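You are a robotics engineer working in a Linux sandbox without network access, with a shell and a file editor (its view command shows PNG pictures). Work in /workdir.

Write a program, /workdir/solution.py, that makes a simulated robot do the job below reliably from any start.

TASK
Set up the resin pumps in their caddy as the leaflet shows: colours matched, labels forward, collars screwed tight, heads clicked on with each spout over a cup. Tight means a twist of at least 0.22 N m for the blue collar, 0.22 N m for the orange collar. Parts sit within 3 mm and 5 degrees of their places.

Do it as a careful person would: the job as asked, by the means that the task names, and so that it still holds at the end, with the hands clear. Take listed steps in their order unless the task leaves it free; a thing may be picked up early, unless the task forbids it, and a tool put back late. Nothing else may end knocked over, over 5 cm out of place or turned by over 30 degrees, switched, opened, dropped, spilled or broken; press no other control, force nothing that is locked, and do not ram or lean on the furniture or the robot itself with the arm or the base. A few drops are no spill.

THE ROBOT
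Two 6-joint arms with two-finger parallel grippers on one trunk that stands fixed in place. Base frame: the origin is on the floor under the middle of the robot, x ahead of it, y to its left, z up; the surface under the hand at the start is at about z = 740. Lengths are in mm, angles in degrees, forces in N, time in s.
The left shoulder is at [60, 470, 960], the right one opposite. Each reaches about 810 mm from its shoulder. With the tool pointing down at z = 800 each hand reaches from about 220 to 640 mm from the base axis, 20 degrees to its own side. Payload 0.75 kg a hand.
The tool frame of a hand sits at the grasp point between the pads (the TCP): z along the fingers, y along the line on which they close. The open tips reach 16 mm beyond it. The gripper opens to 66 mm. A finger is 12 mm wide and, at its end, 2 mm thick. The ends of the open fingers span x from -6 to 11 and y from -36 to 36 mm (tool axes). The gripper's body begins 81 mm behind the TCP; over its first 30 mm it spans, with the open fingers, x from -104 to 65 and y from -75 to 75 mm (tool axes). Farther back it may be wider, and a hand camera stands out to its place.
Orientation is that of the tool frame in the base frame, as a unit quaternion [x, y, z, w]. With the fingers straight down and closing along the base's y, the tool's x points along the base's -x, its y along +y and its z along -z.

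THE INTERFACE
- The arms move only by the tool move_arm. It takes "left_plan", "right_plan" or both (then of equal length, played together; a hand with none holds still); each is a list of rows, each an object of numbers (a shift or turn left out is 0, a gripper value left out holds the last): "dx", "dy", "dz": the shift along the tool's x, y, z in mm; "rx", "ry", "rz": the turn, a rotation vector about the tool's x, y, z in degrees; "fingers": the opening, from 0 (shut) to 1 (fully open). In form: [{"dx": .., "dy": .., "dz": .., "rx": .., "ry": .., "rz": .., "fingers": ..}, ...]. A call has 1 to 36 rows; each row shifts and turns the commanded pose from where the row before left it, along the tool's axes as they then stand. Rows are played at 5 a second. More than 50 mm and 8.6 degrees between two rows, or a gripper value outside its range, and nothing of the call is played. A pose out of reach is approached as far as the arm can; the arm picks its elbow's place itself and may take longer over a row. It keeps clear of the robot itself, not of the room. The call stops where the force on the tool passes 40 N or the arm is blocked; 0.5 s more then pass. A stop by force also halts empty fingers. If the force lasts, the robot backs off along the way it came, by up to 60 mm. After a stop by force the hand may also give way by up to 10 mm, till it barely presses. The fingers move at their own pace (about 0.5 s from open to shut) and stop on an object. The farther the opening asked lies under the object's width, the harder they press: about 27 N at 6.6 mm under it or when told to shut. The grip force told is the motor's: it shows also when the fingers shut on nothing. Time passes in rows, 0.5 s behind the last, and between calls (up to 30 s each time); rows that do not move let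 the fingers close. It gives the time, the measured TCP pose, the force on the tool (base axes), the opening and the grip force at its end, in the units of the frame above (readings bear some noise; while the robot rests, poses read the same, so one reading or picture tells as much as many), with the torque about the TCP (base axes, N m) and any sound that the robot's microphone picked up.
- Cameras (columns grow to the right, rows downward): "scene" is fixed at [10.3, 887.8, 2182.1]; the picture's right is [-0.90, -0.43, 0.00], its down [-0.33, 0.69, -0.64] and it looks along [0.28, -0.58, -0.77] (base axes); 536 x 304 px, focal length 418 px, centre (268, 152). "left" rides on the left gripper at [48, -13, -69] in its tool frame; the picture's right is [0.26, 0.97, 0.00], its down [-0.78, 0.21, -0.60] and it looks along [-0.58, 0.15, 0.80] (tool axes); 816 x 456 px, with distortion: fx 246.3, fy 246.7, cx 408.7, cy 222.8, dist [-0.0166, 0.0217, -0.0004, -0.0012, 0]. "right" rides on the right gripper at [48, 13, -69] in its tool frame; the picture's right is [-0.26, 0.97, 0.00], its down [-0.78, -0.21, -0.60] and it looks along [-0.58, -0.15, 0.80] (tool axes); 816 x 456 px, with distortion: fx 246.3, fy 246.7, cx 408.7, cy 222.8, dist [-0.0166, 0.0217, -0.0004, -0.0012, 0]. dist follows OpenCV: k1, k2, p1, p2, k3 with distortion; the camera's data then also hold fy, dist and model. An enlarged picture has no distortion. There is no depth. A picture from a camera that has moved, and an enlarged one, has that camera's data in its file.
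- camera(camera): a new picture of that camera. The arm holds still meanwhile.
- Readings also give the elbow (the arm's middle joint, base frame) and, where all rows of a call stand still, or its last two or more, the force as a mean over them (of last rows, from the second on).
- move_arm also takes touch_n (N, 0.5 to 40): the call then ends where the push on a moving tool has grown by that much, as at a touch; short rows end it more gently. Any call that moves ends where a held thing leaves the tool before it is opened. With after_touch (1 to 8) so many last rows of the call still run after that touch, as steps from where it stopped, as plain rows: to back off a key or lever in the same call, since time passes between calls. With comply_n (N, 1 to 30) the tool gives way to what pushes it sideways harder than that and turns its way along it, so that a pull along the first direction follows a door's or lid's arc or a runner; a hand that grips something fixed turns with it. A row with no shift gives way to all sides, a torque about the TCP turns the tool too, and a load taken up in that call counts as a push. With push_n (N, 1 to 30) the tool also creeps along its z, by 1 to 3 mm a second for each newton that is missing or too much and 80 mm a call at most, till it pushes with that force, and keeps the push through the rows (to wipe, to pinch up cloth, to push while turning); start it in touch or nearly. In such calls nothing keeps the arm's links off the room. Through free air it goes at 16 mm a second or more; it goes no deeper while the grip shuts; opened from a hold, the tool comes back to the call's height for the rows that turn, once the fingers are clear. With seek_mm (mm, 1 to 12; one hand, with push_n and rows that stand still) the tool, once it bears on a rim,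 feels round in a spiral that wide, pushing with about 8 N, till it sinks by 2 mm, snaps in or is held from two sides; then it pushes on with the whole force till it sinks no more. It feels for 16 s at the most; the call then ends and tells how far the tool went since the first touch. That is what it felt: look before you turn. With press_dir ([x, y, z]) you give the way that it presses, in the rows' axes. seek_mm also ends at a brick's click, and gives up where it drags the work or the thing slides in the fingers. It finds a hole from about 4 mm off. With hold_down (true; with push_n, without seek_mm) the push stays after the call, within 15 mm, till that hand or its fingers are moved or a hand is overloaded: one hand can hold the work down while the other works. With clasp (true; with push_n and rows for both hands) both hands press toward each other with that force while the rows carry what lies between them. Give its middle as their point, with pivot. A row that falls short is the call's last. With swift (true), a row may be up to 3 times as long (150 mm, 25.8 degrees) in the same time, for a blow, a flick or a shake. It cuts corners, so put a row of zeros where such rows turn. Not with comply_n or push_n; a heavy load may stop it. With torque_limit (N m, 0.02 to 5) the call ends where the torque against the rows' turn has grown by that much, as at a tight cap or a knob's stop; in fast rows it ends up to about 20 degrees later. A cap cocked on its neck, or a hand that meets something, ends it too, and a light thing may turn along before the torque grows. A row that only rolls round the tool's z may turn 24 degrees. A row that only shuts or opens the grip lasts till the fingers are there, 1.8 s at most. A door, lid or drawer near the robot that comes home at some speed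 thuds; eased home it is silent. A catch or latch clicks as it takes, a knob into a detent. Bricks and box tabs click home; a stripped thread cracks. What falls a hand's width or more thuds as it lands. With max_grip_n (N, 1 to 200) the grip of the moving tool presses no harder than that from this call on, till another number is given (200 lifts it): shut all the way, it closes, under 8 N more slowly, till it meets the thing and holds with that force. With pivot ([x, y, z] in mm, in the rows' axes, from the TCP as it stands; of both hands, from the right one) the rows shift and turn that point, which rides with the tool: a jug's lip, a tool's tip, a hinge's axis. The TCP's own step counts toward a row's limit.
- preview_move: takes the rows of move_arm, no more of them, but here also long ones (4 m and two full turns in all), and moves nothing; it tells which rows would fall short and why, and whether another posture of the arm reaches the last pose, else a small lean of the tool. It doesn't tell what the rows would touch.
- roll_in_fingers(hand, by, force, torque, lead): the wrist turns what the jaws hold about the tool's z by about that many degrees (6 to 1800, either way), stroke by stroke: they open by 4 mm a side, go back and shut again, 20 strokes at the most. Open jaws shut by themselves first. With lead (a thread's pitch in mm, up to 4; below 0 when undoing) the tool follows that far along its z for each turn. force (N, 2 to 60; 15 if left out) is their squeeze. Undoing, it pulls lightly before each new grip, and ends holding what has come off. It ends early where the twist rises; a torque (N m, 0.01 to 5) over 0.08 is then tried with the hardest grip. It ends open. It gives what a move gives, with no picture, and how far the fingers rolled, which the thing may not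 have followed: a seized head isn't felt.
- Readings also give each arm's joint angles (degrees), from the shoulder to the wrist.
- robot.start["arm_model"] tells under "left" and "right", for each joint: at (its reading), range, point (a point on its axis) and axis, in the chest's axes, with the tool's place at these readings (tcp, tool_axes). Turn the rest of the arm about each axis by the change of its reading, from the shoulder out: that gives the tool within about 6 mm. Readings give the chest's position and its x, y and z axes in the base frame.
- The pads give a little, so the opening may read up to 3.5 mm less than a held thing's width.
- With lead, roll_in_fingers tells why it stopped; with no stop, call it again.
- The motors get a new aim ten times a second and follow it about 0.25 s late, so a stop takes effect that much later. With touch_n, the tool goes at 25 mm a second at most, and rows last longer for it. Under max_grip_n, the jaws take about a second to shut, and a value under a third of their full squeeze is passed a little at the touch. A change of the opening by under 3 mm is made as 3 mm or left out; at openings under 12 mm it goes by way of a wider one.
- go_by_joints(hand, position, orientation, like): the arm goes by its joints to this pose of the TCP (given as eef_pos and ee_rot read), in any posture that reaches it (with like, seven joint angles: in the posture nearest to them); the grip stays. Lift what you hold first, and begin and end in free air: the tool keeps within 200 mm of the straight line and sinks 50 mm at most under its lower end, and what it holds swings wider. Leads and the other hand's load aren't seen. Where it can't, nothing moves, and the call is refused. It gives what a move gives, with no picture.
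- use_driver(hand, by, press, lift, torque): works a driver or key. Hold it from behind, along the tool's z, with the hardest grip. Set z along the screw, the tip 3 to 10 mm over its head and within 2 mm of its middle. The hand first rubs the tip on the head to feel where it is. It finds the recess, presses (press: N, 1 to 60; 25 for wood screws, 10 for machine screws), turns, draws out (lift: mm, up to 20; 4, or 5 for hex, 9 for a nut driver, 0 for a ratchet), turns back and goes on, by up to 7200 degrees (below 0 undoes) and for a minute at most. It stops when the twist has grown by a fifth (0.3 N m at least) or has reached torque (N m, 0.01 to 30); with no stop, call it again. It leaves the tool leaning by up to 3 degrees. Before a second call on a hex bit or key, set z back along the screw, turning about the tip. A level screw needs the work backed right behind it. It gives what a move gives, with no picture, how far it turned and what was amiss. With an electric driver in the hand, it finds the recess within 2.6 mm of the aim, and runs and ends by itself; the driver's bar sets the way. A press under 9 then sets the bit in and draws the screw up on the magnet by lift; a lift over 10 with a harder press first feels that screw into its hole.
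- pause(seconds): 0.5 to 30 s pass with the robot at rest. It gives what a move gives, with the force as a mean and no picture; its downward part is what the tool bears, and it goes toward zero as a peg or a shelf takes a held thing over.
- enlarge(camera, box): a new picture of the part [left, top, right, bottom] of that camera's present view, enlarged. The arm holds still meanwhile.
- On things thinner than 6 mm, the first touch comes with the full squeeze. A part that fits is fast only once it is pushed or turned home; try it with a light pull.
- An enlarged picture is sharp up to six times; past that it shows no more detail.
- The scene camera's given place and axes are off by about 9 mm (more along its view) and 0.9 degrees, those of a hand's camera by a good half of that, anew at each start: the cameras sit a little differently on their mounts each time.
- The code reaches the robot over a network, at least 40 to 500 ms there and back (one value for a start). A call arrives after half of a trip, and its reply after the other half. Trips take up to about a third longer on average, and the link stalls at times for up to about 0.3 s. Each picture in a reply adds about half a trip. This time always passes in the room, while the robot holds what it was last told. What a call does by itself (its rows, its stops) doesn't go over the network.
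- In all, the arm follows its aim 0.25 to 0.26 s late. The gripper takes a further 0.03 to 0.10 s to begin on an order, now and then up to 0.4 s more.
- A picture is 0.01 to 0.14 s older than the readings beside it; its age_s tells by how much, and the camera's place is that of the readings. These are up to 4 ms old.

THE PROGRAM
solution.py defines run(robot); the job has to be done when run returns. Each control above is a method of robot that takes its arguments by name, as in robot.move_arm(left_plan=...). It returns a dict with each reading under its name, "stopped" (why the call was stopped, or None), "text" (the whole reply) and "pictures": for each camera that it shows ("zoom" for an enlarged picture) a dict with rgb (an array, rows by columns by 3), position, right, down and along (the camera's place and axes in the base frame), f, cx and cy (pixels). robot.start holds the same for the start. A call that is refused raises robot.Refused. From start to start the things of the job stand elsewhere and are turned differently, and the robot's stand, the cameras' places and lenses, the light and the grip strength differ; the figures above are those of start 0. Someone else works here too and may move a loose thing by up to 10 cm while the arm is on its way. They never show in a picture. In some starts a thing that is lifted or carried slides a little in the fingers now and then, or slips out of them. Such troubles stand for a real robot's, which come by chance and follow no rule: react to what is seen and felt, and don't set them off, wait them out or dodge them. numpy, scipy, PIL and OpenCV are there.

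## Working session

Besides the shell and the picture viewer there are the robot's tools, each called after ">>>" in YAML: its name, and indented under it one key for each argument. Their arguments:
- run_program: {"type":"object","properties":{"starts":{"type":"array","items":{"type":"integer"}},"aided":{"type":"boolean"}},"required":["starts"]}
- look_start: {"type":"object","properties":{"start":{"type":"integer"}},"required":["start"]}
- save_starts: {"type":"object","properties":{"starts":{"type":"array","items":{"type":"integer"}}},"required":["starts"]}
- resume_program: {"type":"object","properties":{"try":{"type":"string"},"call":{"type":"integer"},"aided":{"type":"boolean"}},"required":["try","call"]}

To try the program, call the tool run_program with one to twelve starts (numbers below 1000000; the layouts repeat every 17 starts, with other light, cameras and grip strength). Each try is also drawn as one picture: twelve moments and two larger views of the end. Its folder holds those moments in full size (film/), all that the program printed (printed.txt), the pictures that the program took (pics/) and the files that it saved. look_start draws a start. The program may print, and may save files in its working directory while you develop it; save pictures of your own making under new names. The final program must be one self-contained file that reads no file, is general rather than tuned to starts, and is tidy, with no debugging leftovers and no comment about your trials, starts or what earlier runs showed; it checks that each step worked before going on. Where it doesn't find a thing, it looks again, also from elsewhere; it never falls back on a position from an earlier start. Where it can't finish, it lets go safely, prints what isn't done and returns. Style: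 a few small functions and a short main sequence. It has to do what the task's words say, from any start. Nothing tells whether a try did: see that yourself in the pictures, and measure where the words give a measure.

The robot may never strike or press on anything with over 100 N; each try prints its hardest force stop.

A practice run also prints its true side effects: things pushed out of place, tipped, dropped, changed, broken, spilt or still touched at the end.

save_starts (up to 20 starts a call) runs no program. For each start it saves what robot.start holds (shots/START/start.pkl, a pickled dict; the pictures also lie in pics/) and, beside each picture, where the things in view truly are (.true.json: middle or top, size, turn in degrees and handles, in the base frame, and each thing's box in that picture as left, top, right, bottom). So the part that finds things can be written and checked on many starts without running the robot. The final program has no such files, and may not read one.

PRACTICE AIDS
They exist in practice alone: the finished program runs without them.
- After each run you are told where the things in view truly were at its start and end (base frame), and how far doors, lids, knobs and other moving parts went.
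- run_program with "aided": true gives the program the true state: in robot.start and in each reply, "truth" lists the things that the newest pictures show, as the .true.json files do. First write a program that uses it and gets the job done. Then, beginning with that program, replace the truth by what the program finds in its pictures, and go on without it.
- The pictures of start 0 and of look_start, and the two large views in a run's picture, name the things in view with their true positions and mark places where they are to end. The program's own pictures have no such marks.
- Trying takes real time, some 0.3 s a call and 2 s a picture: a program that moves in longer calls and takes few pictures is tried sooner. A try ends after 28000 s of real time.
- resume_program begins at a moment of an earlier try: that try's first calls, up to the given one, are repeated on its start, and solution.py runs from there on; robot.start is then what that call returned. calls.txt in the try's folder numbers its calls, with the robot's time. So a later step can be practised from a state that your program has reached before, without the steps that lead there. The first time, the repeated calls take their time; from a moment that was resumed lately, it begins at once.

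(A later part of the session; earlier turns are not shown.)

```bash
cd /workdir && cat src/g_look.py src/h_grip.py
```

```text
# ---------------------------------------------------------------- looking

SEARCH_SPOTS = [(540, -70), (480, -330), (500, 160), (440, -480), (630, 200), (610, -400), (400, 280),
                (330, -80), (300, -320), (300, 150), (640, -200), (560, 380), (300, -520), (580, -560)]


def nearer_arm(point):
    return min(world.arms, key=lambda arm: norm(arm.shoulder - point))


def make_way(arm):
    """Takes the other arm aside, unless it holds something."""
    if not arm.other().held:
        try:
            park(arm.other())
        except Trouble:
            if not arm.held:
                park(arm)
                park(arm.other())


def find_fingers(arm):
    """Learns how the camera sits on its mount from where the fingers show."""
    picture = photograph(arm, carry(arm.pose(), combos((-25, 25), (-55, 55), (-25, 25)).T))
    starts = arm.pose() @ shift(*combos(*[(-7, 0, 7)] * 3))
    fit = max((Fit(picture, arm.hand, T, np.diag(spread(3, 0.4) ** 2)) for T in starts), key=lambda fit: fit.contrast)
    if fit.quality > 0.7:
        world.fuse(fit.residual, fit.noise)
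    return fit.quality > 0.7


def read_label(picture, bottle):
    """Counts, for each face that shows, the points that are blue, orange or blank."""
    x, z = combos(np.linspace(-19, 19, 7), np.linspace(34, 85, 9))
    eye, others = picture.eye(), posed(world.solids(bottle))
    for face in range(4):
        T = bottle.pose() @ turn("z", 90 * face)
        points = carry(T, np.c_[x, np.full(len(x), -28), z])
        pixels, rays = picture.pixels(points), unit(points - eye)
        shown = picture.holds(pixels) & (rays @ T[:3, 1] > 0.2) & (cast(eye, rays, others)[0] > norm(points - eye, axis=1))
        votes = [share(picture.sample(pixels[None])[0], colour)[shown].sum() for colour in COLOURS]
        bottle.labels[face] += votes + [shown.sum() - sum(votes)]


def confirm(picture, thing):
    """Tells whether a thing shows where it is believed to be, and learns what the picture tells of it."""
    found = track(picture, thing)
    if found and thing.kind == "bottle":
        read_label(picture, thing)
    return found


def refit(picture, thing):
    """Finds a thing that has slid or tipped a little from where it is believed to be."""
    changes, pivot = np.vstack([np.zeros(6), np.diag(spread(7, 18)), -np.diag(spread(7, 18))]), thing.pivot()
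    if thing.parent in world.arms:
        changes = np.vstack([changes, np.outer((-50, -40, -30, -9, 9, 30, 40, 50), np.eye(6)[4])])
    starts = [thing.pose() @ pivot @ twist(change) @ inv(pivot) for change in changes]
    fit = max((Fit(picture, thing, T, thing.covariance(spread(4, 7))) for T in starts), key=lambda fit: fit.quality)
    if fit.quality < GOOD_FIT + 0.12 or match(picture, thing, fit.T)[0] < 0.3:
        return False
    thing.put(fit.T, spread(6, 8), thing.parent)
    world.fuse(fit.residual, fit.noise)
    return True


def recognise(arm, thing):
    """Looks at a thing from where the arm stands, and round about if it has moved; tells whether it was found."""
    picture = photograph(arm, thing.marks(100, 12))
    if confirm(picture, thing) or thing.kind in LIES and refit(picture, thing):
        return True
    fit = discover(photograph(arm, thing.marks(100, 110)), thing, thing.middle())
    if fit:
        adopt(fit)
    return bool(fit) and confirm(photograph(arm, thing.marks(100, 12)), thing)


def view(arm, thing, slant=30, unlike=()):
    """Brings the camera to where it sees the thing, and gives the direction of view."""
    make_way(arm)
    go(arm, viewpoint(arm, thing.middle(), 130 + thing.radius, slant, unlike, thing), FULL_OPENING)
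    return thing.middle() - arm.camera.pose()[:3, 3]


def scan(arm, spot, things, slant):
    """Looks over the table round a spot for these things; gives places where their colours show unexplained."""
    make_way(arm)
    go(arm, viewpoint(arm, spot, 330, slant), FULL_OPENING)
    picture = photograph(arm, spot + combos((-150, 150), (-150, 150), (0, 90)).T)
    for thing in world.all("caddy", "rack", "board"):
        if thing.known:
            track(picture, thing)
    for thing in things:
        fit = not thing.known and discover(picture, thing)
        if fit:
            adopt(fit)
            confirm(picture, thing)
    return [lead for thing in things if not thing.known for lead in likely_spots(picture, thing)[:1]]


def search(*things, near=None, count=40):
    """Looks over the table, from one place after another and closer at what may be them, till these things are found."""
    spots = [np.array([*spot, TABLE + 10]) for spot in SEARCH_SPOTS]
    if near is not None:
        spots = sorted(spots + [np.r_[near[:2], TABLE + 10]], key=lambda spot: norm(spot - near))
    agenda, followed = [(spot, slant) for slant in (15, 45) for spot in spots], []
    for _ in range(count):
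        if agenda and not all(thing.known for thing in things):
            spot, slant = agenda.pop(0)
            with contextlib.suppress(Trouble):
                for lead in scan(nearer_arm(spot), spot, things, slant):
                    tried = sum(norm(lead - other) < 70 for other in followed)
                    if tried < 2:
                        followed.append(lead)
                        agenda.insert(1 + 3 * tried, (lead, 20 + 25 * tried))
    missing = [str(thing) for thing in things if not thing.known]
    if missing:
        raise Trouble("cannot find the " + ", ".join(missing))


def locate(thing, views=2, arm=None):
    """Makes sure where a thing is by seeing it from several sides; searches for it if it is gone."""
    last = thing.middle() if thing.middle()[2] > TABLE else None
    for _ in range(3):
        search(thing, near=last)
        last = thing.middle()
        looker, directions, found = arm or nearer_arm(thing.middle()), [], 0
        for slant in (15, 45, 35, 25, 50)[:views + 2]:
            directions.append(view(looker, thing, slant, directions))
            found += recognise(looker, thing)
            if found == views:
                return
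        if found:
            return
        thing.known = False
    raise Trouble(f"cannot make out the {thing}")


def find_leaflet(arm, leaflet):
    for y in (-60, 60, -180):
        if not leaflet.known:
            spot = np.array([660, y, TABLE + 10])
            go(arm, viewpoint(arm, spot, 470, 50), FULL_OPENING)
            place_leaflet(leaflet, photograph(arm, spot + combos((-150, 350), (-400, 400), (0, 300)).T))


def survey():
    """Finds everything on the table, and learns the errors of both arms from the caddy."""
    caddy, rack, (left, right) = world.one("caddy"), world.one("rack"), world.arms
    for arm in world.arms:
        park(arm)
        for y in (350, 250, 150):
            if find_fingers(arm):
                break
            go(arm, viewpoint(arm, np.array([300, y * arm.side, TABLE]), 330, 10))
    for arm in (right, left):
        locate(caddy, 4, arm)
    locate(rack, 1)
    rack.shape(rack_pieces())
    for pump in world.all("pump"):
        pump.put(rack.pose() @ shift(*RACK_HOLE[pump.colour]), spread(1.5, 1.5))
    make_way(right)
    find_leaflet(right, world.one("leaflet"))
    loose = world.all("bottle", "collar", "head", "cup")
    search(*loose)
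    with contextlib.suppress(Trouble):
        search(world.one("board"), near=world.all("bottle")[0].middle(), count=5)
    for thing in sorted(loose, key=lambda thing: thing.middle()[1]):
        locate(thing, 1)


# ---------------------------------------------------------------- choosing grips

# Where each kind may be pinched: height on its axis, width, step between the headings that suit, and a cost.
GRIP_SITES = {"bottle": [(119, 27.4, 15, 0.0), (80, 56, 90, 1.0), (55, 56, 90, 1.0)],
              "pump": [(9, 14, 15, 0.0), (27, 8, 15, 0.3)],
              "collar": [(10, 35.7, 15, 0.0)],
              "head": [(19, 26, 15, 0.0), (4, 17, 15, 0.5)],
              "cup": [(31, 35, 15, 0.0), (16, 32, 15, 0.5)]}
SQUEEZE = {"caddy": 200, "bottle": 200, "pump": 200, "collar": 200, "head": 200, "cup": 8}
HEADINGS = np.arange(0, 360, 15)
BACK_OFF = 45.0


def opening_for(width):
    return min(width + 20, FULL_OPENING)


def depth_inside(pieces, points):
    """How deep the deepest of the points lies in the pieces; below 0 if all are outside."""
    return max(-(points @ piece.planes[:, :3].T + piece.planes[:, 3]).max(1).min() for piece in pieces)


class Grips:
    """Tool poses in a thing's frame, by heading about its axis and by kind of grip, with widths and costs."""

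    def __init__(self, poses, widths, costs=0.0, headings=HEADINGS):
        self.poses = turn("z", headings)[:, None] @ poses
        self.widths, self.costs = np.array(widths), costs + np.zeros(self.poses.shape[:2])

    def one(self, grip):
        return self.poses[grip], self.widths[grip[1]]


@functools.cache
def grips_on(thing):
    """The grips in which the fingers touch nothing of the thing but the place they pinch."""
    kinds = [(*site, lean, short) for site in GRIP_SITES[thing.kind] for lean in range(-180, 180, 10) for short in (0, 5, 10)]
    height, width, step, cost, lean, short = np.transpose(kinds)
    grips = Grips(shift(z=height) @ turn("y", 180 + lean) @ shift(z=-short), width, cost + (short / 10) ** 2)
    hands = {width: hand_pieces(1, width + 5) + hand_pieces(-1, width + 5)[4:5] for width in set(width)}
    period = (SYMMETRY[thing.kind] or 15) // 15
    for heading, kind in itertools.product(range(period), range(len(kinds))):
        if HEADINGS[heading] % step[kind] or depth_inside(hands[width[kind]], carry(inv(grips.poses[heading, kind]), thing.cloud)) > -1.6:
            grips.costs[heading::period, kind] = np.inf
    return grips


class Options:
    """What it costs one arm to take a thing at pose T, or to leave it there, with each of the grips."""

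    def __init__(self, arm, thing, T, rise, grips=None):
        self.arm, self.T, self.grips, self.room = arm, T, grips or grips_on(thing), Room(arm, thing, arm.other().hand)
        self.costs, self.checked = self.grips.costs.copy(), set()
        self.q, usable = np.zeros((3, *self.costs.shape, 6)), np.isfinite(self.costs)
        tool = T @ self.grips.poses[usable]
        self.q[:, usable], cost = postures(arm, tool @ shift(z=-BACK_OFF), tool, shift(z=rise) @ tool)
        self.costs[usable] += cost

    def check(self, grip):
        """Adds to a grip's cost for want of clearance; tells whether that was done before."""
        if grip in self.checked:
            return True
        self.checked.add(grip)
        back, at, up = self.q[:, grip[0], grip[1]]
        opening = opening_for(self.grips.widths[grip[1]])
        gap = self.room.clearance(at, opening, limit=16)
        if gap > 4:
            gap = min(gap, self.room.clearance(np.array([back, (back + at) / 2, (at + up) / 2, up]), opening, limit=16).min())
        self.costs[grip] += 3 * ramp(gap, 16, 4) ** 2 if gap > 4 else np.inf
        return False

    def ranked(self):
        """The usable grips, the cheapest first."""
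        given = np.zeros(self.costs.shape)
        while np.isfinite((self.costs + given).min()):
            grip = np.unravel_index((self.costs + given).argmin(), given.shape)
            if self.check(grip):
                given[grip] = np.inf
                yield grip


def best_pair(take, leave, extra):
    """The cheapest grip for both taking and leaving a thing, given the extra cost of each heading it may end in."""
    turns = np.flatnonzero(np.isfinite(extra))
    ahead = (turns[:, None] + np.arange(len(HEADINGS))) % len(HEADINGS)
    while len(turns):
        totals = take.costs + leave.costs[ahead] + extra[turns, None, None]
        index, heading, kind = np.unravel_index(totals.argmin(), totals.shape)
        if not np.isfinite(totals.min()):
            break
        if take.check((heading, kind)) and leave.check((ahead[index, heading], kind)):
            return totals.min(), (heading, kind)
    return np.inf, None


@functools.cache
def swept_hand(side, width):
    """The pieces of a hand as it closes on this width, and points on them."""
    pairs = zip(hand_pieces(side, width), hand_pieces(side, opening_for(width)))
    pieces = [Piece(np.vstack([shut.corners, wide.corners]), shut.colour) for shut, wide in pairs]
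    return pieces, np.vstack([piece.skin(4 if piece.colour == "finger" else 16) for piece in pieces])


def hand_gap(giver, first, second):
    """How far apart two hands stay that hold one thing; each grip is a pose and a width."""
    pieces, points = swept_hand(giver.side, first[1])[0], swept_hand(-giver.side, second[1])[1]
    points = carry(inv(first[0]) @ second[0], points)
    fingers = [piece for piece in pieces if piece.colour == "finger"]
    return min(-depth_inside(fingers, points), -depth_inside([p for p in pieces if p not in fingers], points) - 6)


def best_handover(take, leave, extra):
    """The cheapest pair of grips for one hand to take a thing and the other to leave it: cost and both grips."""
    firsts, ends = list(itertools.islice(take.ranked(), 250)), list(itertools.islice(leave.ranked(), 250))
    seconds = {}
    for (heading, kind), turned in itertools.product(ends, np.flatnonzero(np.isfinite(extra))):
        grip = ((heading - turned) % len(HEADINGS), kind)
        seconds[grip] = min(seconds.get(grip, np.inf), leave.costs[heading, kind] + extra[turned])
    best = (np.inf, None, None)
    if firsts and seconds:
        ways = take.grips.poses[tuple(np.transpose(firsts))][:, :3, 2], leave.grips.poses[tuple(np.transpose(list(seconds)))][:, :3, 2]
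        facing = angle_between(ways[0][:, None], ways[1])
        costs = np.add.outer([take.costs[grip] for grip in firsts], list(seconds.values())) + 6 * ramp(facing, 130, 60) ** 2
        for i, j in zip(*np.unravel_index(np.argsort(costs, axis=None)[:4000], costs.shape)):
            if costs[i, j] >= best[0]:
                break
            first, second = firsts[i], list(seconds)[j]
            gap = hand_gap(take.arm, take.grips.one(first), leave.grips.one(second))
            if gap > 3 and costs[i, j] + 2 * ramp(gap, 9, 3) < best[0]:
                best = (costs[i, j] + 2 * ramp(gap, 9, 3), first, second)
    return best


# ---------------------------------------------------------------- planning a transfer

REST_SPOTS = [(245, 55), (250, 120), (330, 70), (490, -90), (260, -220), (260, 220), (270, -320), (520, -160)]
LIFT = {"bottle": 45, "pump": 135, "collar": 40, "head": 40, "cup": 30}


class Place:
    """Where a thing is to go: a pose on a base (None for the table), and the extra cost of each heading.

    The heights are those above it at which to stop and look; below the last but 10 mm, the fit gets tight.
    """

    def __init__(self, thing, base, local, heights, extra=None):
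        self.thing, self.base, self.local, self.heights, self.extra = thing, base, local, heights, extra
        if extra is None:
            self.extra = np.where((HEADINGS == 0) | (SYMMETRY[thing.kind] == 0), 0, np.inf)

    def pose(self):
        return self.base.pose() @ self.local if self.base else self.local

    def options(self):
        return [Options(arm, self.thing, self.pose(), self.heights[0]) for arm in world.arms]


def rest_places(thing, goal=None):
    """Free places where the thing can stand, each costed by the way on from there to a goal."""
    if thing.kind == "pump":
        places = [(world.one("rack"), shift(*RACK_HOLE[thing.colour]), (140, 26))]
    else:
        room, radius = Room(world.arms[0], thing, world.arms[1].hand), norm(thing.corners[:, :2], axis=1).max()
        places = [(None, shift(*spot, TABLE), (30, 10)) for spot in REST_SPOTS
                  if room.tree.query((*spot, TABLE + 10))[0] > radius + 12]
    for where in places:
        place = Place(thing, *where, np.full(len(HEADINGS), 3.0))
        for turned in range(len(HEADINGS) if goal else 0):
            extra = np.roll(goal.extra, turned)
            place.extra[turned] += min(best_pair(*pair, extra)[0] for pair in zip(goal.options, place.options))
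        yield place


def plan_transfer(thing, goal):
    """The best first leg towards a place: the options of the first hand, its grip, the second hand's grip or None, and where it ends."""
    takes = [Options(arm, thing, thing.pose(), LIFT[thing.kind]) for arm in world.arms]
    plans = [(np.inf,)]

    def carrying(place):
        for take, leave in zip(takes, place.options):
            cost, grip = best_pair(take, leave, place.extra)
            plans.append((cost, take, grip, None, place))

    def passing(place):
        for take, leave in zip(takes, place.options[::-1]):
            cost, grip, second = best_handover(take, leave, place.extra)
            plans.append((cost + 6, take, grip, second, place))

    def least():
        return min(plans, key=lambda plan: plan[0])

    if goal:
        carrying(goal)
    if least()[0] > 4.5:
        rests = [place for place in rest_places(thing, goal) if norm(place.pose()[:3, 3] - thing.pose()[:3, 3]) > 30]
        for place in rests:
            carrying(place)
        if least()[0] > 8 and goal:
            passing(goal)
        for place in sorted(rests, key=lambda place: place.extra.min())[:3]:
            if least()[0] > 8 + place.extra.min():
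                passing(place)
    if not np.isfinite(least()[0]):
        raise Trouble(f"no grip takes the {thing} to its place")
    return least()


def meeting(giver, thing, grip):
    """The postures in which one hand offers the thing and the other waits short of this grip on it."""
    turns = np.zeros((1500, 4, 4)) + np.eye(4)
    turns[:, :3, :3] = Rotation.random(len(turns), random_state=0).as_matrix()
    spots = np.random.default_rng(0).uniform((280, -70, 960), (400, 70, 1050), (len(turns), 3))
    poses, taker, back = shift(*spots.T) @ turns, giver.other(), shift(z=-BACK_OFF)
    giving, first = postures(giver, poses @ inv(thing.local), poses @ inv(thing.local) @ back)
    taking, second = postures(taker, poses @ grip @ back, poses @ grip)
    apart = (giver.links(giving[0])[3] - taker.links(taking[1])[3])[:, 1, 3] * giver.side
    cost = first + second + 4 * ramp(apart, 300, 100) + travel(giving[0], giver.joints()) / 100
    if thing.kind == "bottle":
        cost += angle_between(poses[:, :3, 2], UP) / 15
    rooms = Room(giver, taker.hand), Room(taker, giver.hand, thing)
    for k in np.argsort(cost)[:np.isfinite(cost).sum()]:
        if (rooms[0].clearance(giving[:, k], giver.opening, load_points(thing, thing.local)).min() > 25
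                and rooms[1].clearance(taking[:, k], FULL_OPENING).min() > 25):
            return giving[0, k], taking[0, k]
    raise Trouble(f"the hands cannot meet over the {thing}")
```

```bash
cd /workdir && cat src/i_hands.py src/j_steps.py src/z_main.py
```

```text
# ---------------------------------------------------------------- taking and letting go

def has_moved(thing, before):
    change = untwist(inv(before) @ thing.pose())
    return norm(thing.middle() - carry(before, thing.centre)) > 14 or norm(change[3:]) > 14


def approach(arm, thing, grip, opening, posture):
    """Goes to a posture short of a grip and then closer, making sure that the thing is still there."""
    before = thing.pose()
    make_way(arm)
    go(arm, posture, opening)
    for short in (BACK_OFF, 0.55 * BACK_OFF):
        settle(arm, thing.pose() @ grip @ shift(z=-short), 3, tries=2)
        if not recognise(arm, thing) or has_moved(thing, before):
            raise Trouble(f"the {thing} is not where it was")
    settle(arm, thing.pose() @ grip @ shift(z=-short), 2.5, tries=2)


def close_on(arm, thing, grip, width, posture):
    """Moves in from a posture short of the grip and pinches the thing."""
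    approach(arm, thing, grip, opening_for(width), posture)
    if settle(arm, thing.pose() @ grip, 2.2, tries=4, blocked=7) < 5:
        centre(arm, thing.pose() @ grip)
        set_fingers(arm, 0, max_grip_n=SQUEEZE[thing.kind])
        if -7 < arm.opening - width < 5:
            return
    thing.loosen(spread(5, 5) if thing.kind in LIES else FLAT / 5)
    let_go(arm, opening_for(width))
    raise Trouble(f"the fingers did not get hold of the {thing}")


def hold(arm, thing, grip):
    """From now on the thing goes with this hand."""
    thing.put(arm.pose() @ inv(grip), spread(2, 3), arm)
    arm.held, arm.width = thing, arm.opening


def still_holds(arm):
    return arm.opening > arm.width - 5


def check_grip(arm, *also, sure=True):
    """Measures how the held thing sits in the fingers, and gives the picture, which takes in these points too."""
    thing = arm.held
    if not still_holds(arm):
        raise Trouble(f"the {thing} has slipped out of the fingers")
    thing.loosen(spread(1.5, 2))
    picture = photograph(arm, np.vstack([thing.marks(100, 15), *also]))
    if not (confirm(picture, thing) or refit(picture, thing)) and sure:
        raise Trouble(f"the {thing} does not show in the fingers")
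    return picture


def let_go(arm, opening):
    """Opens the fingers and draws them back."""
    if arm.held and arm.held.parent is arm:
        arm.held.put(arm.held.pose(), spread(3, 4))
    set_fingers(arm, opening)
    arm.held = None
    slide(arm, arm.pose() @ shift(z=-BACK_OFF))


def pick_up(thing, options, grip):
    arm, (pose, width) = options.arm, options.grips.one(grip)
    close_on(arm, thing, pose, width, options.q[0][grip])
    hold(arm, thing, pose)
    slide(arm, shift(z=LIFT[thing.kind]) @ arm.pose(), 10)
    check_grip(arm)


def hand_over(giver, grip, width):
    """Passes what one hand holds to the other, which takes it with this grip."""
    thing, taker = giver.held, giver.other()
    offering, waiting = meeting(giver, thing, grip)
    go(giver, offering)
    check_grip(giver)
    close_on(taker, thing, grip, width, waiting)
    hold(taker, thing, grip)
    let_go(giver, opening_for(giver.width))
    check_grip(taker)
    park(giver)


def press(arm, point, force):
    """Pushes straight down at this point of the tool with about this force, and eases off again."""
    levers = np.degrees(arm.screws(carry(arm.pose(), point)[0])[2]) / 1000
    change = -force * levers / JOINT_STIFFNESS
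    if not strain_by(arm, change)["stopped"]:
        strain_by(arm, -change)


def call_watcher(arm, spot):
    """Brings the other hand's camera to look at a spot from the side; tells whether it could."""
    watcher, own = arm.other(), spot - arm.camera.pose()[:3, 3]
    with contextlib.suppress(Trouble):
        go(watcher, viewpoint(watcher, spot, 160, 65, [own], arm.held), FULL_OPENING)
        return True


def compare(arm, place, watched):
    """Measures the held thing against the base of its place."""
    thing = arm.held
    seat = carry(place.pose(), thing.corners[thing.corners[:, 2] > -20] * 1.2)
    pictures = [check_grip(arm, seat, sure=place.base is not None)]
    if watched:
        pictures.append(photograph(arm.other(), np.vstack([thing.marks(100, 10), seat])))
        confirm(pictures[1], thing)
    if place.base and not sum(confirm(picture, place.base) for picture in pictures):
        before = place.base.pose()
        if not recognise(arm.other() if watched else arm, place.base) or has_moved(place.base, before):
            raise Trouble(f"the {place.base} is not where it was")


def wiggle(arm, point):
    """Moves this point of the tool round a small spiral and back to its middle."""
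    angles = np.arange(0, 1100, 45)
    spiral = carry(turn("z", angles), [(1, 0, 0)])[:, 0] * np.interp(angles, (0, 900, 1080), (1.5, 4.5, 0))[:, None]
    follow(arm, [fine_step(arm, point, aside, weights=(4, 4, 0.2)) for aside in spiral], 2, 1)


def ease_down(arm, goal, point, rim, loose=True):
    """Lowers the tool towards goal in small steps till it bears on something; gives how far it stays above.

    Till it is past the rim, the wrist steers it; where a loose fit catches, it is wiggled once.
    """
    def miss():
        return (carry(goal, point) - carry(arm.pose(), point))[0]

    pressed, limit, waited = 0, 5, 0
    while miss()[2] < 1.5 and (pressed < limit or loose and limit == 5 and miss()[2] < -3):
        height, steering, sink = -miss()[2], 0.7 * (-miss()[2] > rim - 3 and pressed < 3), 0
        if pressed >= limit:
            wiggle(arm, point)
            limit = 7
        else:
            waited = waited + 1 if height < rim + 7 and steering * norm(miss()[:2]) > 1 and waited < 2 else 0
            sink, turning = 0 if waited else 3, untwist(goal @ inv(arm.pose()))[3:] * steering
            move = np.r_[miss()[:2] * steering, -sink]
            if follow(arm, [fine_step(arm, point, move, turning, (4, 4, 1 if sink else 0.2), sink > 0)]):
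                raise Trouble(f"the {arm.name} hand was stopped")
        pressed = max(pressed + sink - (height + miss()[2]), 0)
    if pressed > 3:
        strain_by(arm, np.eye(6)[1] * (pressed - 1) / arm.screws(arm.pose()[:3, 3])[2, 1])
    return -miss()[2]


def set_down(arm, place):
    """Lowers the held thing into its place, looking at both on the way."""
    thing = arm.held
    grips = Grips(inv(thing.local)[None], [arm.width], place.extra[:, None])
    options = Options(arm, thing, place.pose(), place.heights[0], grips)
    heading = next(options.ranked(), None)
    if heading is None:
        raise Trouble(f"the {thing} cannot be set down as it is held")
    make_way(arm)
    go(arm, options.q[2][heading])
    watched = place.base and call_watcher(arm, place.pose()[:3, 3] + 20 * UP)

    def goal():
        return place.pose() @ turn("z", HEADINGS[heading[0]]) @ inv(thing.local)

    for heights in (place.heights, place.heights[-1:], place.heights[-1:]):
        for height in heights:
            compare(arm, place, watched)
            settle(arm, shift(z=height) @ goal(), 2.5, carry(thing.local, -height * UP), tries=2, blocked=8)
        compare(arm, place, watched)
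        above = ease_down(arm, goal(), thing.local[:3, 3], height - 10)
        if above < 4 or not place.base:
            thing.put(likeness(thing, place.pose() @ turn("z", HEADINGS[heading[0]]), thing.pose()), spread(2, 3), place.base)
            return make_way(arm)
        slide(arm, shift(z=height - above) @ arm.pose())
    raise Trouble(f"the {thing} does not go into its place")


def carry_towards(thing, goal):
    """Takes a thing to its place or, failing that, to where it can be taken better."""
    _, options, grip, second, place = plan_transfer(thing, goal)
    arm = options.arm
    pick_up(thing, options, grip)
    if second:
        hand_over(arm, *options.grips.one(second))
        arm = arm.other()
    set_down(arm, place)
    let_go(arm, opening_for(arm.width))


def lay_aside(arm):
    """Lifts what the hand holds and stands it in a free place."""
    thing = arm.held
    with contextlib.suppress(Trouble):
        slide(arm, shift(z=LIFT[thing.kind]) @ arm.pose())
    for place in rest_places(thing):
        with contextlib.suppress(Trouble):
            if still_holds(arm):
                return set_down(arm, place)


def recover():
    """Empties the hands after a step has gone wrong."""
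    for arm in world.arms:
        thing = arm.held
        if thing:
            if still_holds(arm):
                lay_aside(arm)
            lost = not still_holds(arm)
            with contextlib.suppress(Trouble):
                let_go(arm, opening_for(arm.width))
            thing.known = not lost


# ---------------------------------------------------------------- drawing the caddy within reach

WORK_PLACE = np.array([335.0, -75.0, 180.0])


def flat_pose(place):
    return shift(place[..., 0], place[..., 1], TABLE) @ turn("z", place[..., 2])


def caddy_grips():
    """Grips on the two inner pocket walls together, and for a long reach on one outer wall."""
    y, flip, lean, side = combos((12, 28, 44), (90, -90), range(-40, 41, 10), (-14, -7, 0, 7, 14))
    tips = turn("y", 180 + lean) @ turn("x", side) @ shift(z=-13)
    both = shift(0, y, 24 + np.abs(side) / 3) @ turn("z", flip) @ tips
    one = [shift(x, y, 25) @ turn("z", flip) @ tips for x in (-86, 86)]
    cost = np.abs(side) / 5 + np.abs(lean) / 40 + np.abs(y - 28) / 30
    return Grips(np.vstack([both] + one), np.repeat([52.5, 4.8, 4.8], len(y)), np.r_[cost, cost + 9, cost + 9], [0])


def caddy_way(caddy, room):
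    """Poses along which the caddy slides to the work place, as clear of other things as can be."""
    start = np.r_[caddy.pose()[:2, 3], WORK_PLACE[2] + wrap(yaw_of(caddy.pose()) - WORK_PLACE[2])]
    rim, draw = caddy.pieces[0].skin(14), np.random.default_rng(0)
    rim = rim[(rim[:, 2] < 8) & (np.abs(rim[:, :2] / (110, 75)).max(1) > 0.9)]
    best, least = np.array([start + (WORK_PLACE - start) * share for share in (0, 0.3, 0.6, 1)]), np.inf
    for trial in range(600):
        stops = best + draw.normal(size=(4, 3)) * np.outer((0, 1, 1, 0.3), (1, 1, 0.6)) * trial * (600 - trial) / 4000
        path = np.vstack([np.linspace(a, b, 12, endpoint=False) for a, b in zip(stops, stops[1:])] + [stops[-1]])
        points = carry(flat_pose(path), rim)
        gaps = np.minimum(room.tree.query(points, distance_upper_bound=30)[0], points[..., 0] - STAND_FRONT).min(1)
        cost = (8 * np.maximum(ramp(gaps, 30, 0) - ramp(gaps[0], 30, 0) * (gaps[0] < 20) / 2, 0).max() ** 2 + 4 * ramp(gaps, 30, 0).mean()
                + norm(np.diff(stops, axis=0) * (1, 1, 1.5), axis=1).sum() / 150 + norm((stops[-1] - WORK_PLACE) / (15, 20, 8)) ** 2)
        if cost < least:
            best, least, way = stops, cost, path
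    return flat_pose(way)


def follow_range(arm, room, poses, posture, opening):
    """The joint angles for as many of these tool poses as the arm can go through from a posture."""
    path = arm.inverse(poses, np.sign(posture[4]))
    good = np.isfinite(strain(path)) & (np.abs(np.diff(np.vstack([posture, path]), axis=0)).max(1) < 25)
    path = path[:np.r_[good, False].argmin()]
    return path[:np.r_[room.clearance(path, opening) > 6, False].argmin()] if len(path) else path


def drag_caddy(caddy):
    """Takes the caddy by its pocket walls as far along its way as one grip allows; tells whether it was there."""
    arm = nearer_arm(caddy.middle())
    options = Options(arm, caddy, caddy.pose(), 10, caddy_grips())
    way = caddy_way(caddy, options.room)
    if norm(untwist(inv(caddy.pose()) @ way[-1]) / (22, 22, 99, 99, 99, 10)) < 1:
        return True
    choices = []
    for grip in itertools.islice(options.ranked(), 60):
        width = options.grips.widths[grip[1]]
        path = follow_range(arm, options.room, way @ options.grips.poses[grip], options.q[1][grip], width)
        if len(path) > 3:
            choices.append((options.costs[grip] + strain(path).mean() - 12 * len(path) / len(way), grip, width, len(path)))
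    if not choices:
        raise Trouble("the caddy is out of reach")
    _, grip, width, count = min(choices)
    close_on(arm, caddy, options.grips.poses[grip], width, options.q[0][grip])
    way = way[:count if width > 10 else min(count, 12)]
    poses = way @ inv(way[0]) @ arm.pose()
    if not follow(arm, arm.inverse(poses, np.sign(arm.joints()[4])), 8, 3):
        slide(arm, poses[-1], 8)
    relax(arm)
    T = arm.pose() @ inv(options.grips.poses[grip])
    caddy.put(flat_pose(np.r_[T[:2, 3], yaw_of(T)]), FLAT / 3)
    let_go(arm, opening_for(width))
    locate(caddy, 1, arm)
    return False


# ---------------------------------------------------------------- the steps of the leaflet

COLLAR_RESTING, COLLAR_HOME, COLLAR_GRIP, COLLAR_WIDTH = -3.7, -12.9, 15.0, 35.7
PITCH, STROKE, TIGHT = 3.0, 268, 0.3
HEAD_HOME = 24.0
FINGERTIPS = np.array([2.7, 0, 16])


def label_of(bottle):
    """The colour of a bottle's label and the turn that brings it to the front, if it has been seen."""
    face, colour = np.unravel_index(bottle.labels[:, :2].argmax(), (4, 2))
    if bottle.labels[face, colour] > max(12, bottle.labels[face, 2]):
        return COLOURS[colour], turn("z", -90 * face)


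def learn_label(bottle):
    """Looks at a bottle from one side after another till its label shows."""
    directions = []
    while len(directions) < 4 and not label_of(bottle):
        arm = nearer_arm(bottle.middle())
        directions.append(view(arm, bottle, 55, directions))
        recognise(arm, bottle)
    return label_of(bottle)


def place_for(thing, colour):
    """Where the leaflet puts a thing; None for a bottle whose label does not show."""
    caddy = world.one("caddy")
    if thing.kind == "bottle":
        if not learn_label(thing):
            return None
        thing.colour, front = label_of(thing)
        return Place(thing, caddy, shift(*POCKET[thing.colour], CADDY_FLOOR) @ front, (48, 34))
    if thing.kind == "cup":
        return Place(thing, caddy, shift(*RING[colour], CADDY_FLOOR), (32, 18))
    if thing.kind == "pump":
        return Place(thing, world.one("bottle", colour), shift(z=BOTTLE_HEIGHT), (140, 26))
    pump = world.one("pump", colour)
    if thing.kind == "collar":
        return Place(thing, pump, shift(z=COLLAR_RESTING), (54, 34, 16))
    forward = turn("z", yaw_of(caddy.pose()) - 90 - yaw_of(pump.pose()))
    return Place(thing, pump, shift(z=HEAD_HOME) @ forward, (32, 22))


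def misplacement(thing, place):
    """How far a thing is from its place: aside and above in mm, tilted and turned in degrees."""
    T = inv(place.pose()) @ thing.pose()
    return norm(T[:2, 3]), T[2, 3], angle_between(T[:3, 2], UP), yaw_of(T) * (SYMMETRY[thing.kind] > 0)


def sits(thing, place):
    aside, above, tilted, turned = misplacement(thing, place)
    log("SITS", thing, np.array([aside, above, tilted, turned]))
    return aside < 4.5 and above < (8 if thing.kind in ("collar", "head") else 3.5) and tilted < 8 and abs(turned) < 30


def install(thing, colour=None):
    """Brings a thing into its place and sees that it sits there."""
    for _ in range(5):
        locate(thing, 1)
        place = place_for(thing, colour)
        if place and sits(thing, place):
            return thing.put(thing.pose(), spread(0.5, 0.5), place.base)
        thing.fast, world.snaps = False, 0
        carry_towards(thing, place)
    raise Trouble(f"the {thing} does not get to its place")


def from_above(thing, tool, width, headings=HEADINGS):
    """The arm, grip, width and posture with which a tool pose on a thing's axis is best reached."""
    grips, choices = Grips(tool[None], [width], 0.0, headings), []
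    for arm in world.arms:
        options = Options(arm, thing, thing.pose(), 0, grips)
        choices += [(options.costs[grip] + abs(options.q[1][grip][5]) / 90, options, grip) for grip in options.ranked()]
    if not choices:
        raise Trouble(f"the {thing} cannot be reached from above")
    _, options, grip = min(choices, key=lambda choice: choice[0])
    return options.arm, thing, *grips.one(grip), options.q[0][grip]


def spin(arm, angle, pace, sink=0.0, **options):
    """Turns the tool about its axis by the last joint while it sinks by so much; gives why it stopped."""
    end = fine_step(arm, (0, 0, 0), -sink * UP, sinking=True) + angle * np.eye(6)[5]
    return follow(arm, np.linspace(arm.joints(), end, int(abs(angle) / 5) + 2)[1:], 35, pace, **options)


def stroke(arm, collar, angle, pace, torque):
    """Takes a fresh grip on the collar and screws it on; tells whether it came to resist with this torque."""
    set_fingers(arm, opening_for(COLLAR_WIDTH))
    spin(arm, -STROKE / 2 - arm.readings[5], 8)
    goal = likeness(collar, collar.pose(), arm.pose() @ turn("y", 180)) @ shift(z=COLLAR_GRIP) @ turn("y", 180)
    settle(arm, goal, 2, tries=3)
    centre(arm, goal)
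    set_fingers(arm, 0)
    if abs(arm.opening - COLLAR_WIDTH + 1) > 3:
        raise Trouble(f"the fingers have missed the {collar}")
    start, thread = arm.readings[5], max(collar.local[2, 3] - COLLAR_HOME, 0)
    stopped = spin(arm, angle, pace, min(angle * PITCH / 360, thread), torque_limit=torque)
    collar.local = shift(z=-min((arm.readings[5] - start) * PITCH / 360, thread)) @ collar.local
    log("ROLL", round(arm.readings[5] - start), torque, stopped)
    return "torque" in (stopped or "")


def tighten(collar):
    """Screws a collar down till it resists, proves the twist slowly, and sees that it is all the way down."""
    arm, *grip = from_above(collar, shift(z=COLLAR_GRIP) @ turn("y", 180), COLLAR_WIDTH)
    close_on(arm, *grip)
    try:
        tight = any(stroke(arm, collar, STROKE, 8, 0.15) and stroke(arm, collar, 20, 1, TIGHT) for _ in range(8))
    finally:
        let_go(arm, opening_for(COLLAR_WIDTH))
        collar.loosen(spread(3, 3))
    locate(collar, 2)
    _, above, tilted, _ = misplacement(collar, place_for(collar, collar.colour))
    log("SITS screwed", tight, above + COLLAR_RESTING - COLLAR_HOME, tilted)
    if not tight or above + COLLAR_RESTING > COLLAR_HOME + 3.5 or tilted > 6:
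        raise Trouble(f"the {collar} is not screwed tight")


def click_on(head):
    """Presses a head onto its stem with the fingertips till it is heard to snap."""
    arm, _, grip, _, posture = from_above(head, shift(z=25) @ turn("y", 180) @ shift(*-FINGERTIPS), 0)
    approach(arm, head, grip, 12, posture)
    goal = head.pose() @ grip
    settle(arm, goal @ shift(z=-6), 2, tries=3)
    ease_down(arm, goal @ shift(z=3), FINGERTIPS, 5, loose=False)
    for force in (22, 27, 32):
        if not world.snaps:
            press(arm, FINGERTIPS, force)
    slide(arm, arm.pose() @ shift(z=-BACK_OFF))
    if not world.snaps:
        raise Trouble(f"the {head} does not click")


def aim_spout(head):
    """Turns a head till its spout points at the ring."""
    for _ in range(5):
        head.loosen(spread(1, 3))
        locate(head, 2)
        turned = misplacement(head, place_for(head, head.colour))[3]
        log("SITS spout", turned)
        if abs(turned) < 2.2:
            return
        arm, *grip = from_above(head, shift(z=22) @ turn("y", 180), 26, [0, 180])
        close_on(arm, *grip)
        head.loosen(spread(1, 3))
        track(photograph(arm, head.marks(100, 12)), head)
        turned = misplacement(head, place_for(head, head.colour))[3]
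        spin(arm, turned, 1)
        head.local = head.local @ turn("z", -turned)
        let_go(arm, opening_for(26))
    raise Trouble(f"the spout of the {head} does not stay over its ring")


def fit_collar(collar):
    install(collar, collar.colour)
    if not collar.fast:
        tighten(collar)
        collar.fast = True


def fit_head(head):
    install(head, head.colour)
    if not head.fast:
        aim_spout(head)
        click_on(head)
        head.fast = True
    aim_spout(head)


def bring_caddy():
    caddy = world.one("caddy")
    for _ in range(6):
        if drag_caddy(caddy):
            return
    raise Trouble("the caddy does not come within reach")


def attempt(step, *arguments):
    """Does a step, and does it again from the beginning if it goes wrong; tells whether it worked."""
    for _ in range(4):
        try:
            step(*arguments)
            return True
        except Exception as trouble:
            print(trouble)
            log(traceback.format_exc() if not isinstance(trouble, Trouble) else "")
                recover()
    return False


def furnish(robot):
    """Sets up the arms and the things to be found."""
    world.begin(robot)
    world.arms += [Arm("left", 1), Arm("right", -1)]
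    world.things += [Thing("caddy", caddy_pieces()), Thing("leaflet", leaflet_pieces()),
                     Thing("rack", rack_pieces(*COLOURS)), Thing("board", board_pieces())]
    for colour in COLOURS:
        world.things += [Thing("bottle", bottle_pieces()), Thing("pump", pump_pieces(colour), colour),
                         Thing("collar", collar_pieces(colour), colour), Thing("head", head_pieces(colour), colour),
                         Thing("cup", cup_pieces())]


def fit_bottles():
    for bottle in sorted(world.all("bottle"), key=lambda bottle: bottle.middle()[0]):
        install(bottle)


def fit_cup(colour):
    ring = carry(world.one("caddy").pose(), (*RING[colour], 0))
    free = [cup for cup in world.all("cup") if cup.colour in (None, colour)]
    cup = min(free, key=lambda cup: (cup.colour != colour, norm(cup.middle() - ring)))
    cup.colour = colour
    install(cup, colour)


def leaflet_steps():
    """What is to be done, in the order of the leaflet."""
    steps = [("bottles in their pockets", fit_bottles)]
    steps += [(f"{colour} pump in its bottle", install, world.one("pump", colour), colour) for colour in COLOURS]
    steps += [(f"{colour} collar tight", fit_collar, world.one("collar", colour)) for colour in COLOURS]
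    steps += [(f"{colour} head clicked on", fit_head, world.one("head", colour)) for colour in COLOURS]
    return steps + [(f"cup under the {colour} spout", fit_cup, colour) for colour in COLOURS]


def run(robot):
    furnish(robot)
    todo = [("finding the parts", survey), ("caddy within reach", bring_caddy)] + leaflet_steps()
    while todo and attempt(*todo[0][1:]):
        todo.pop(0)
    for arm in world.arms:
        attempt(park, arm)
    print("Not done: " + ", ".join(step[0] for step in todo) if todo else "All done.")
```

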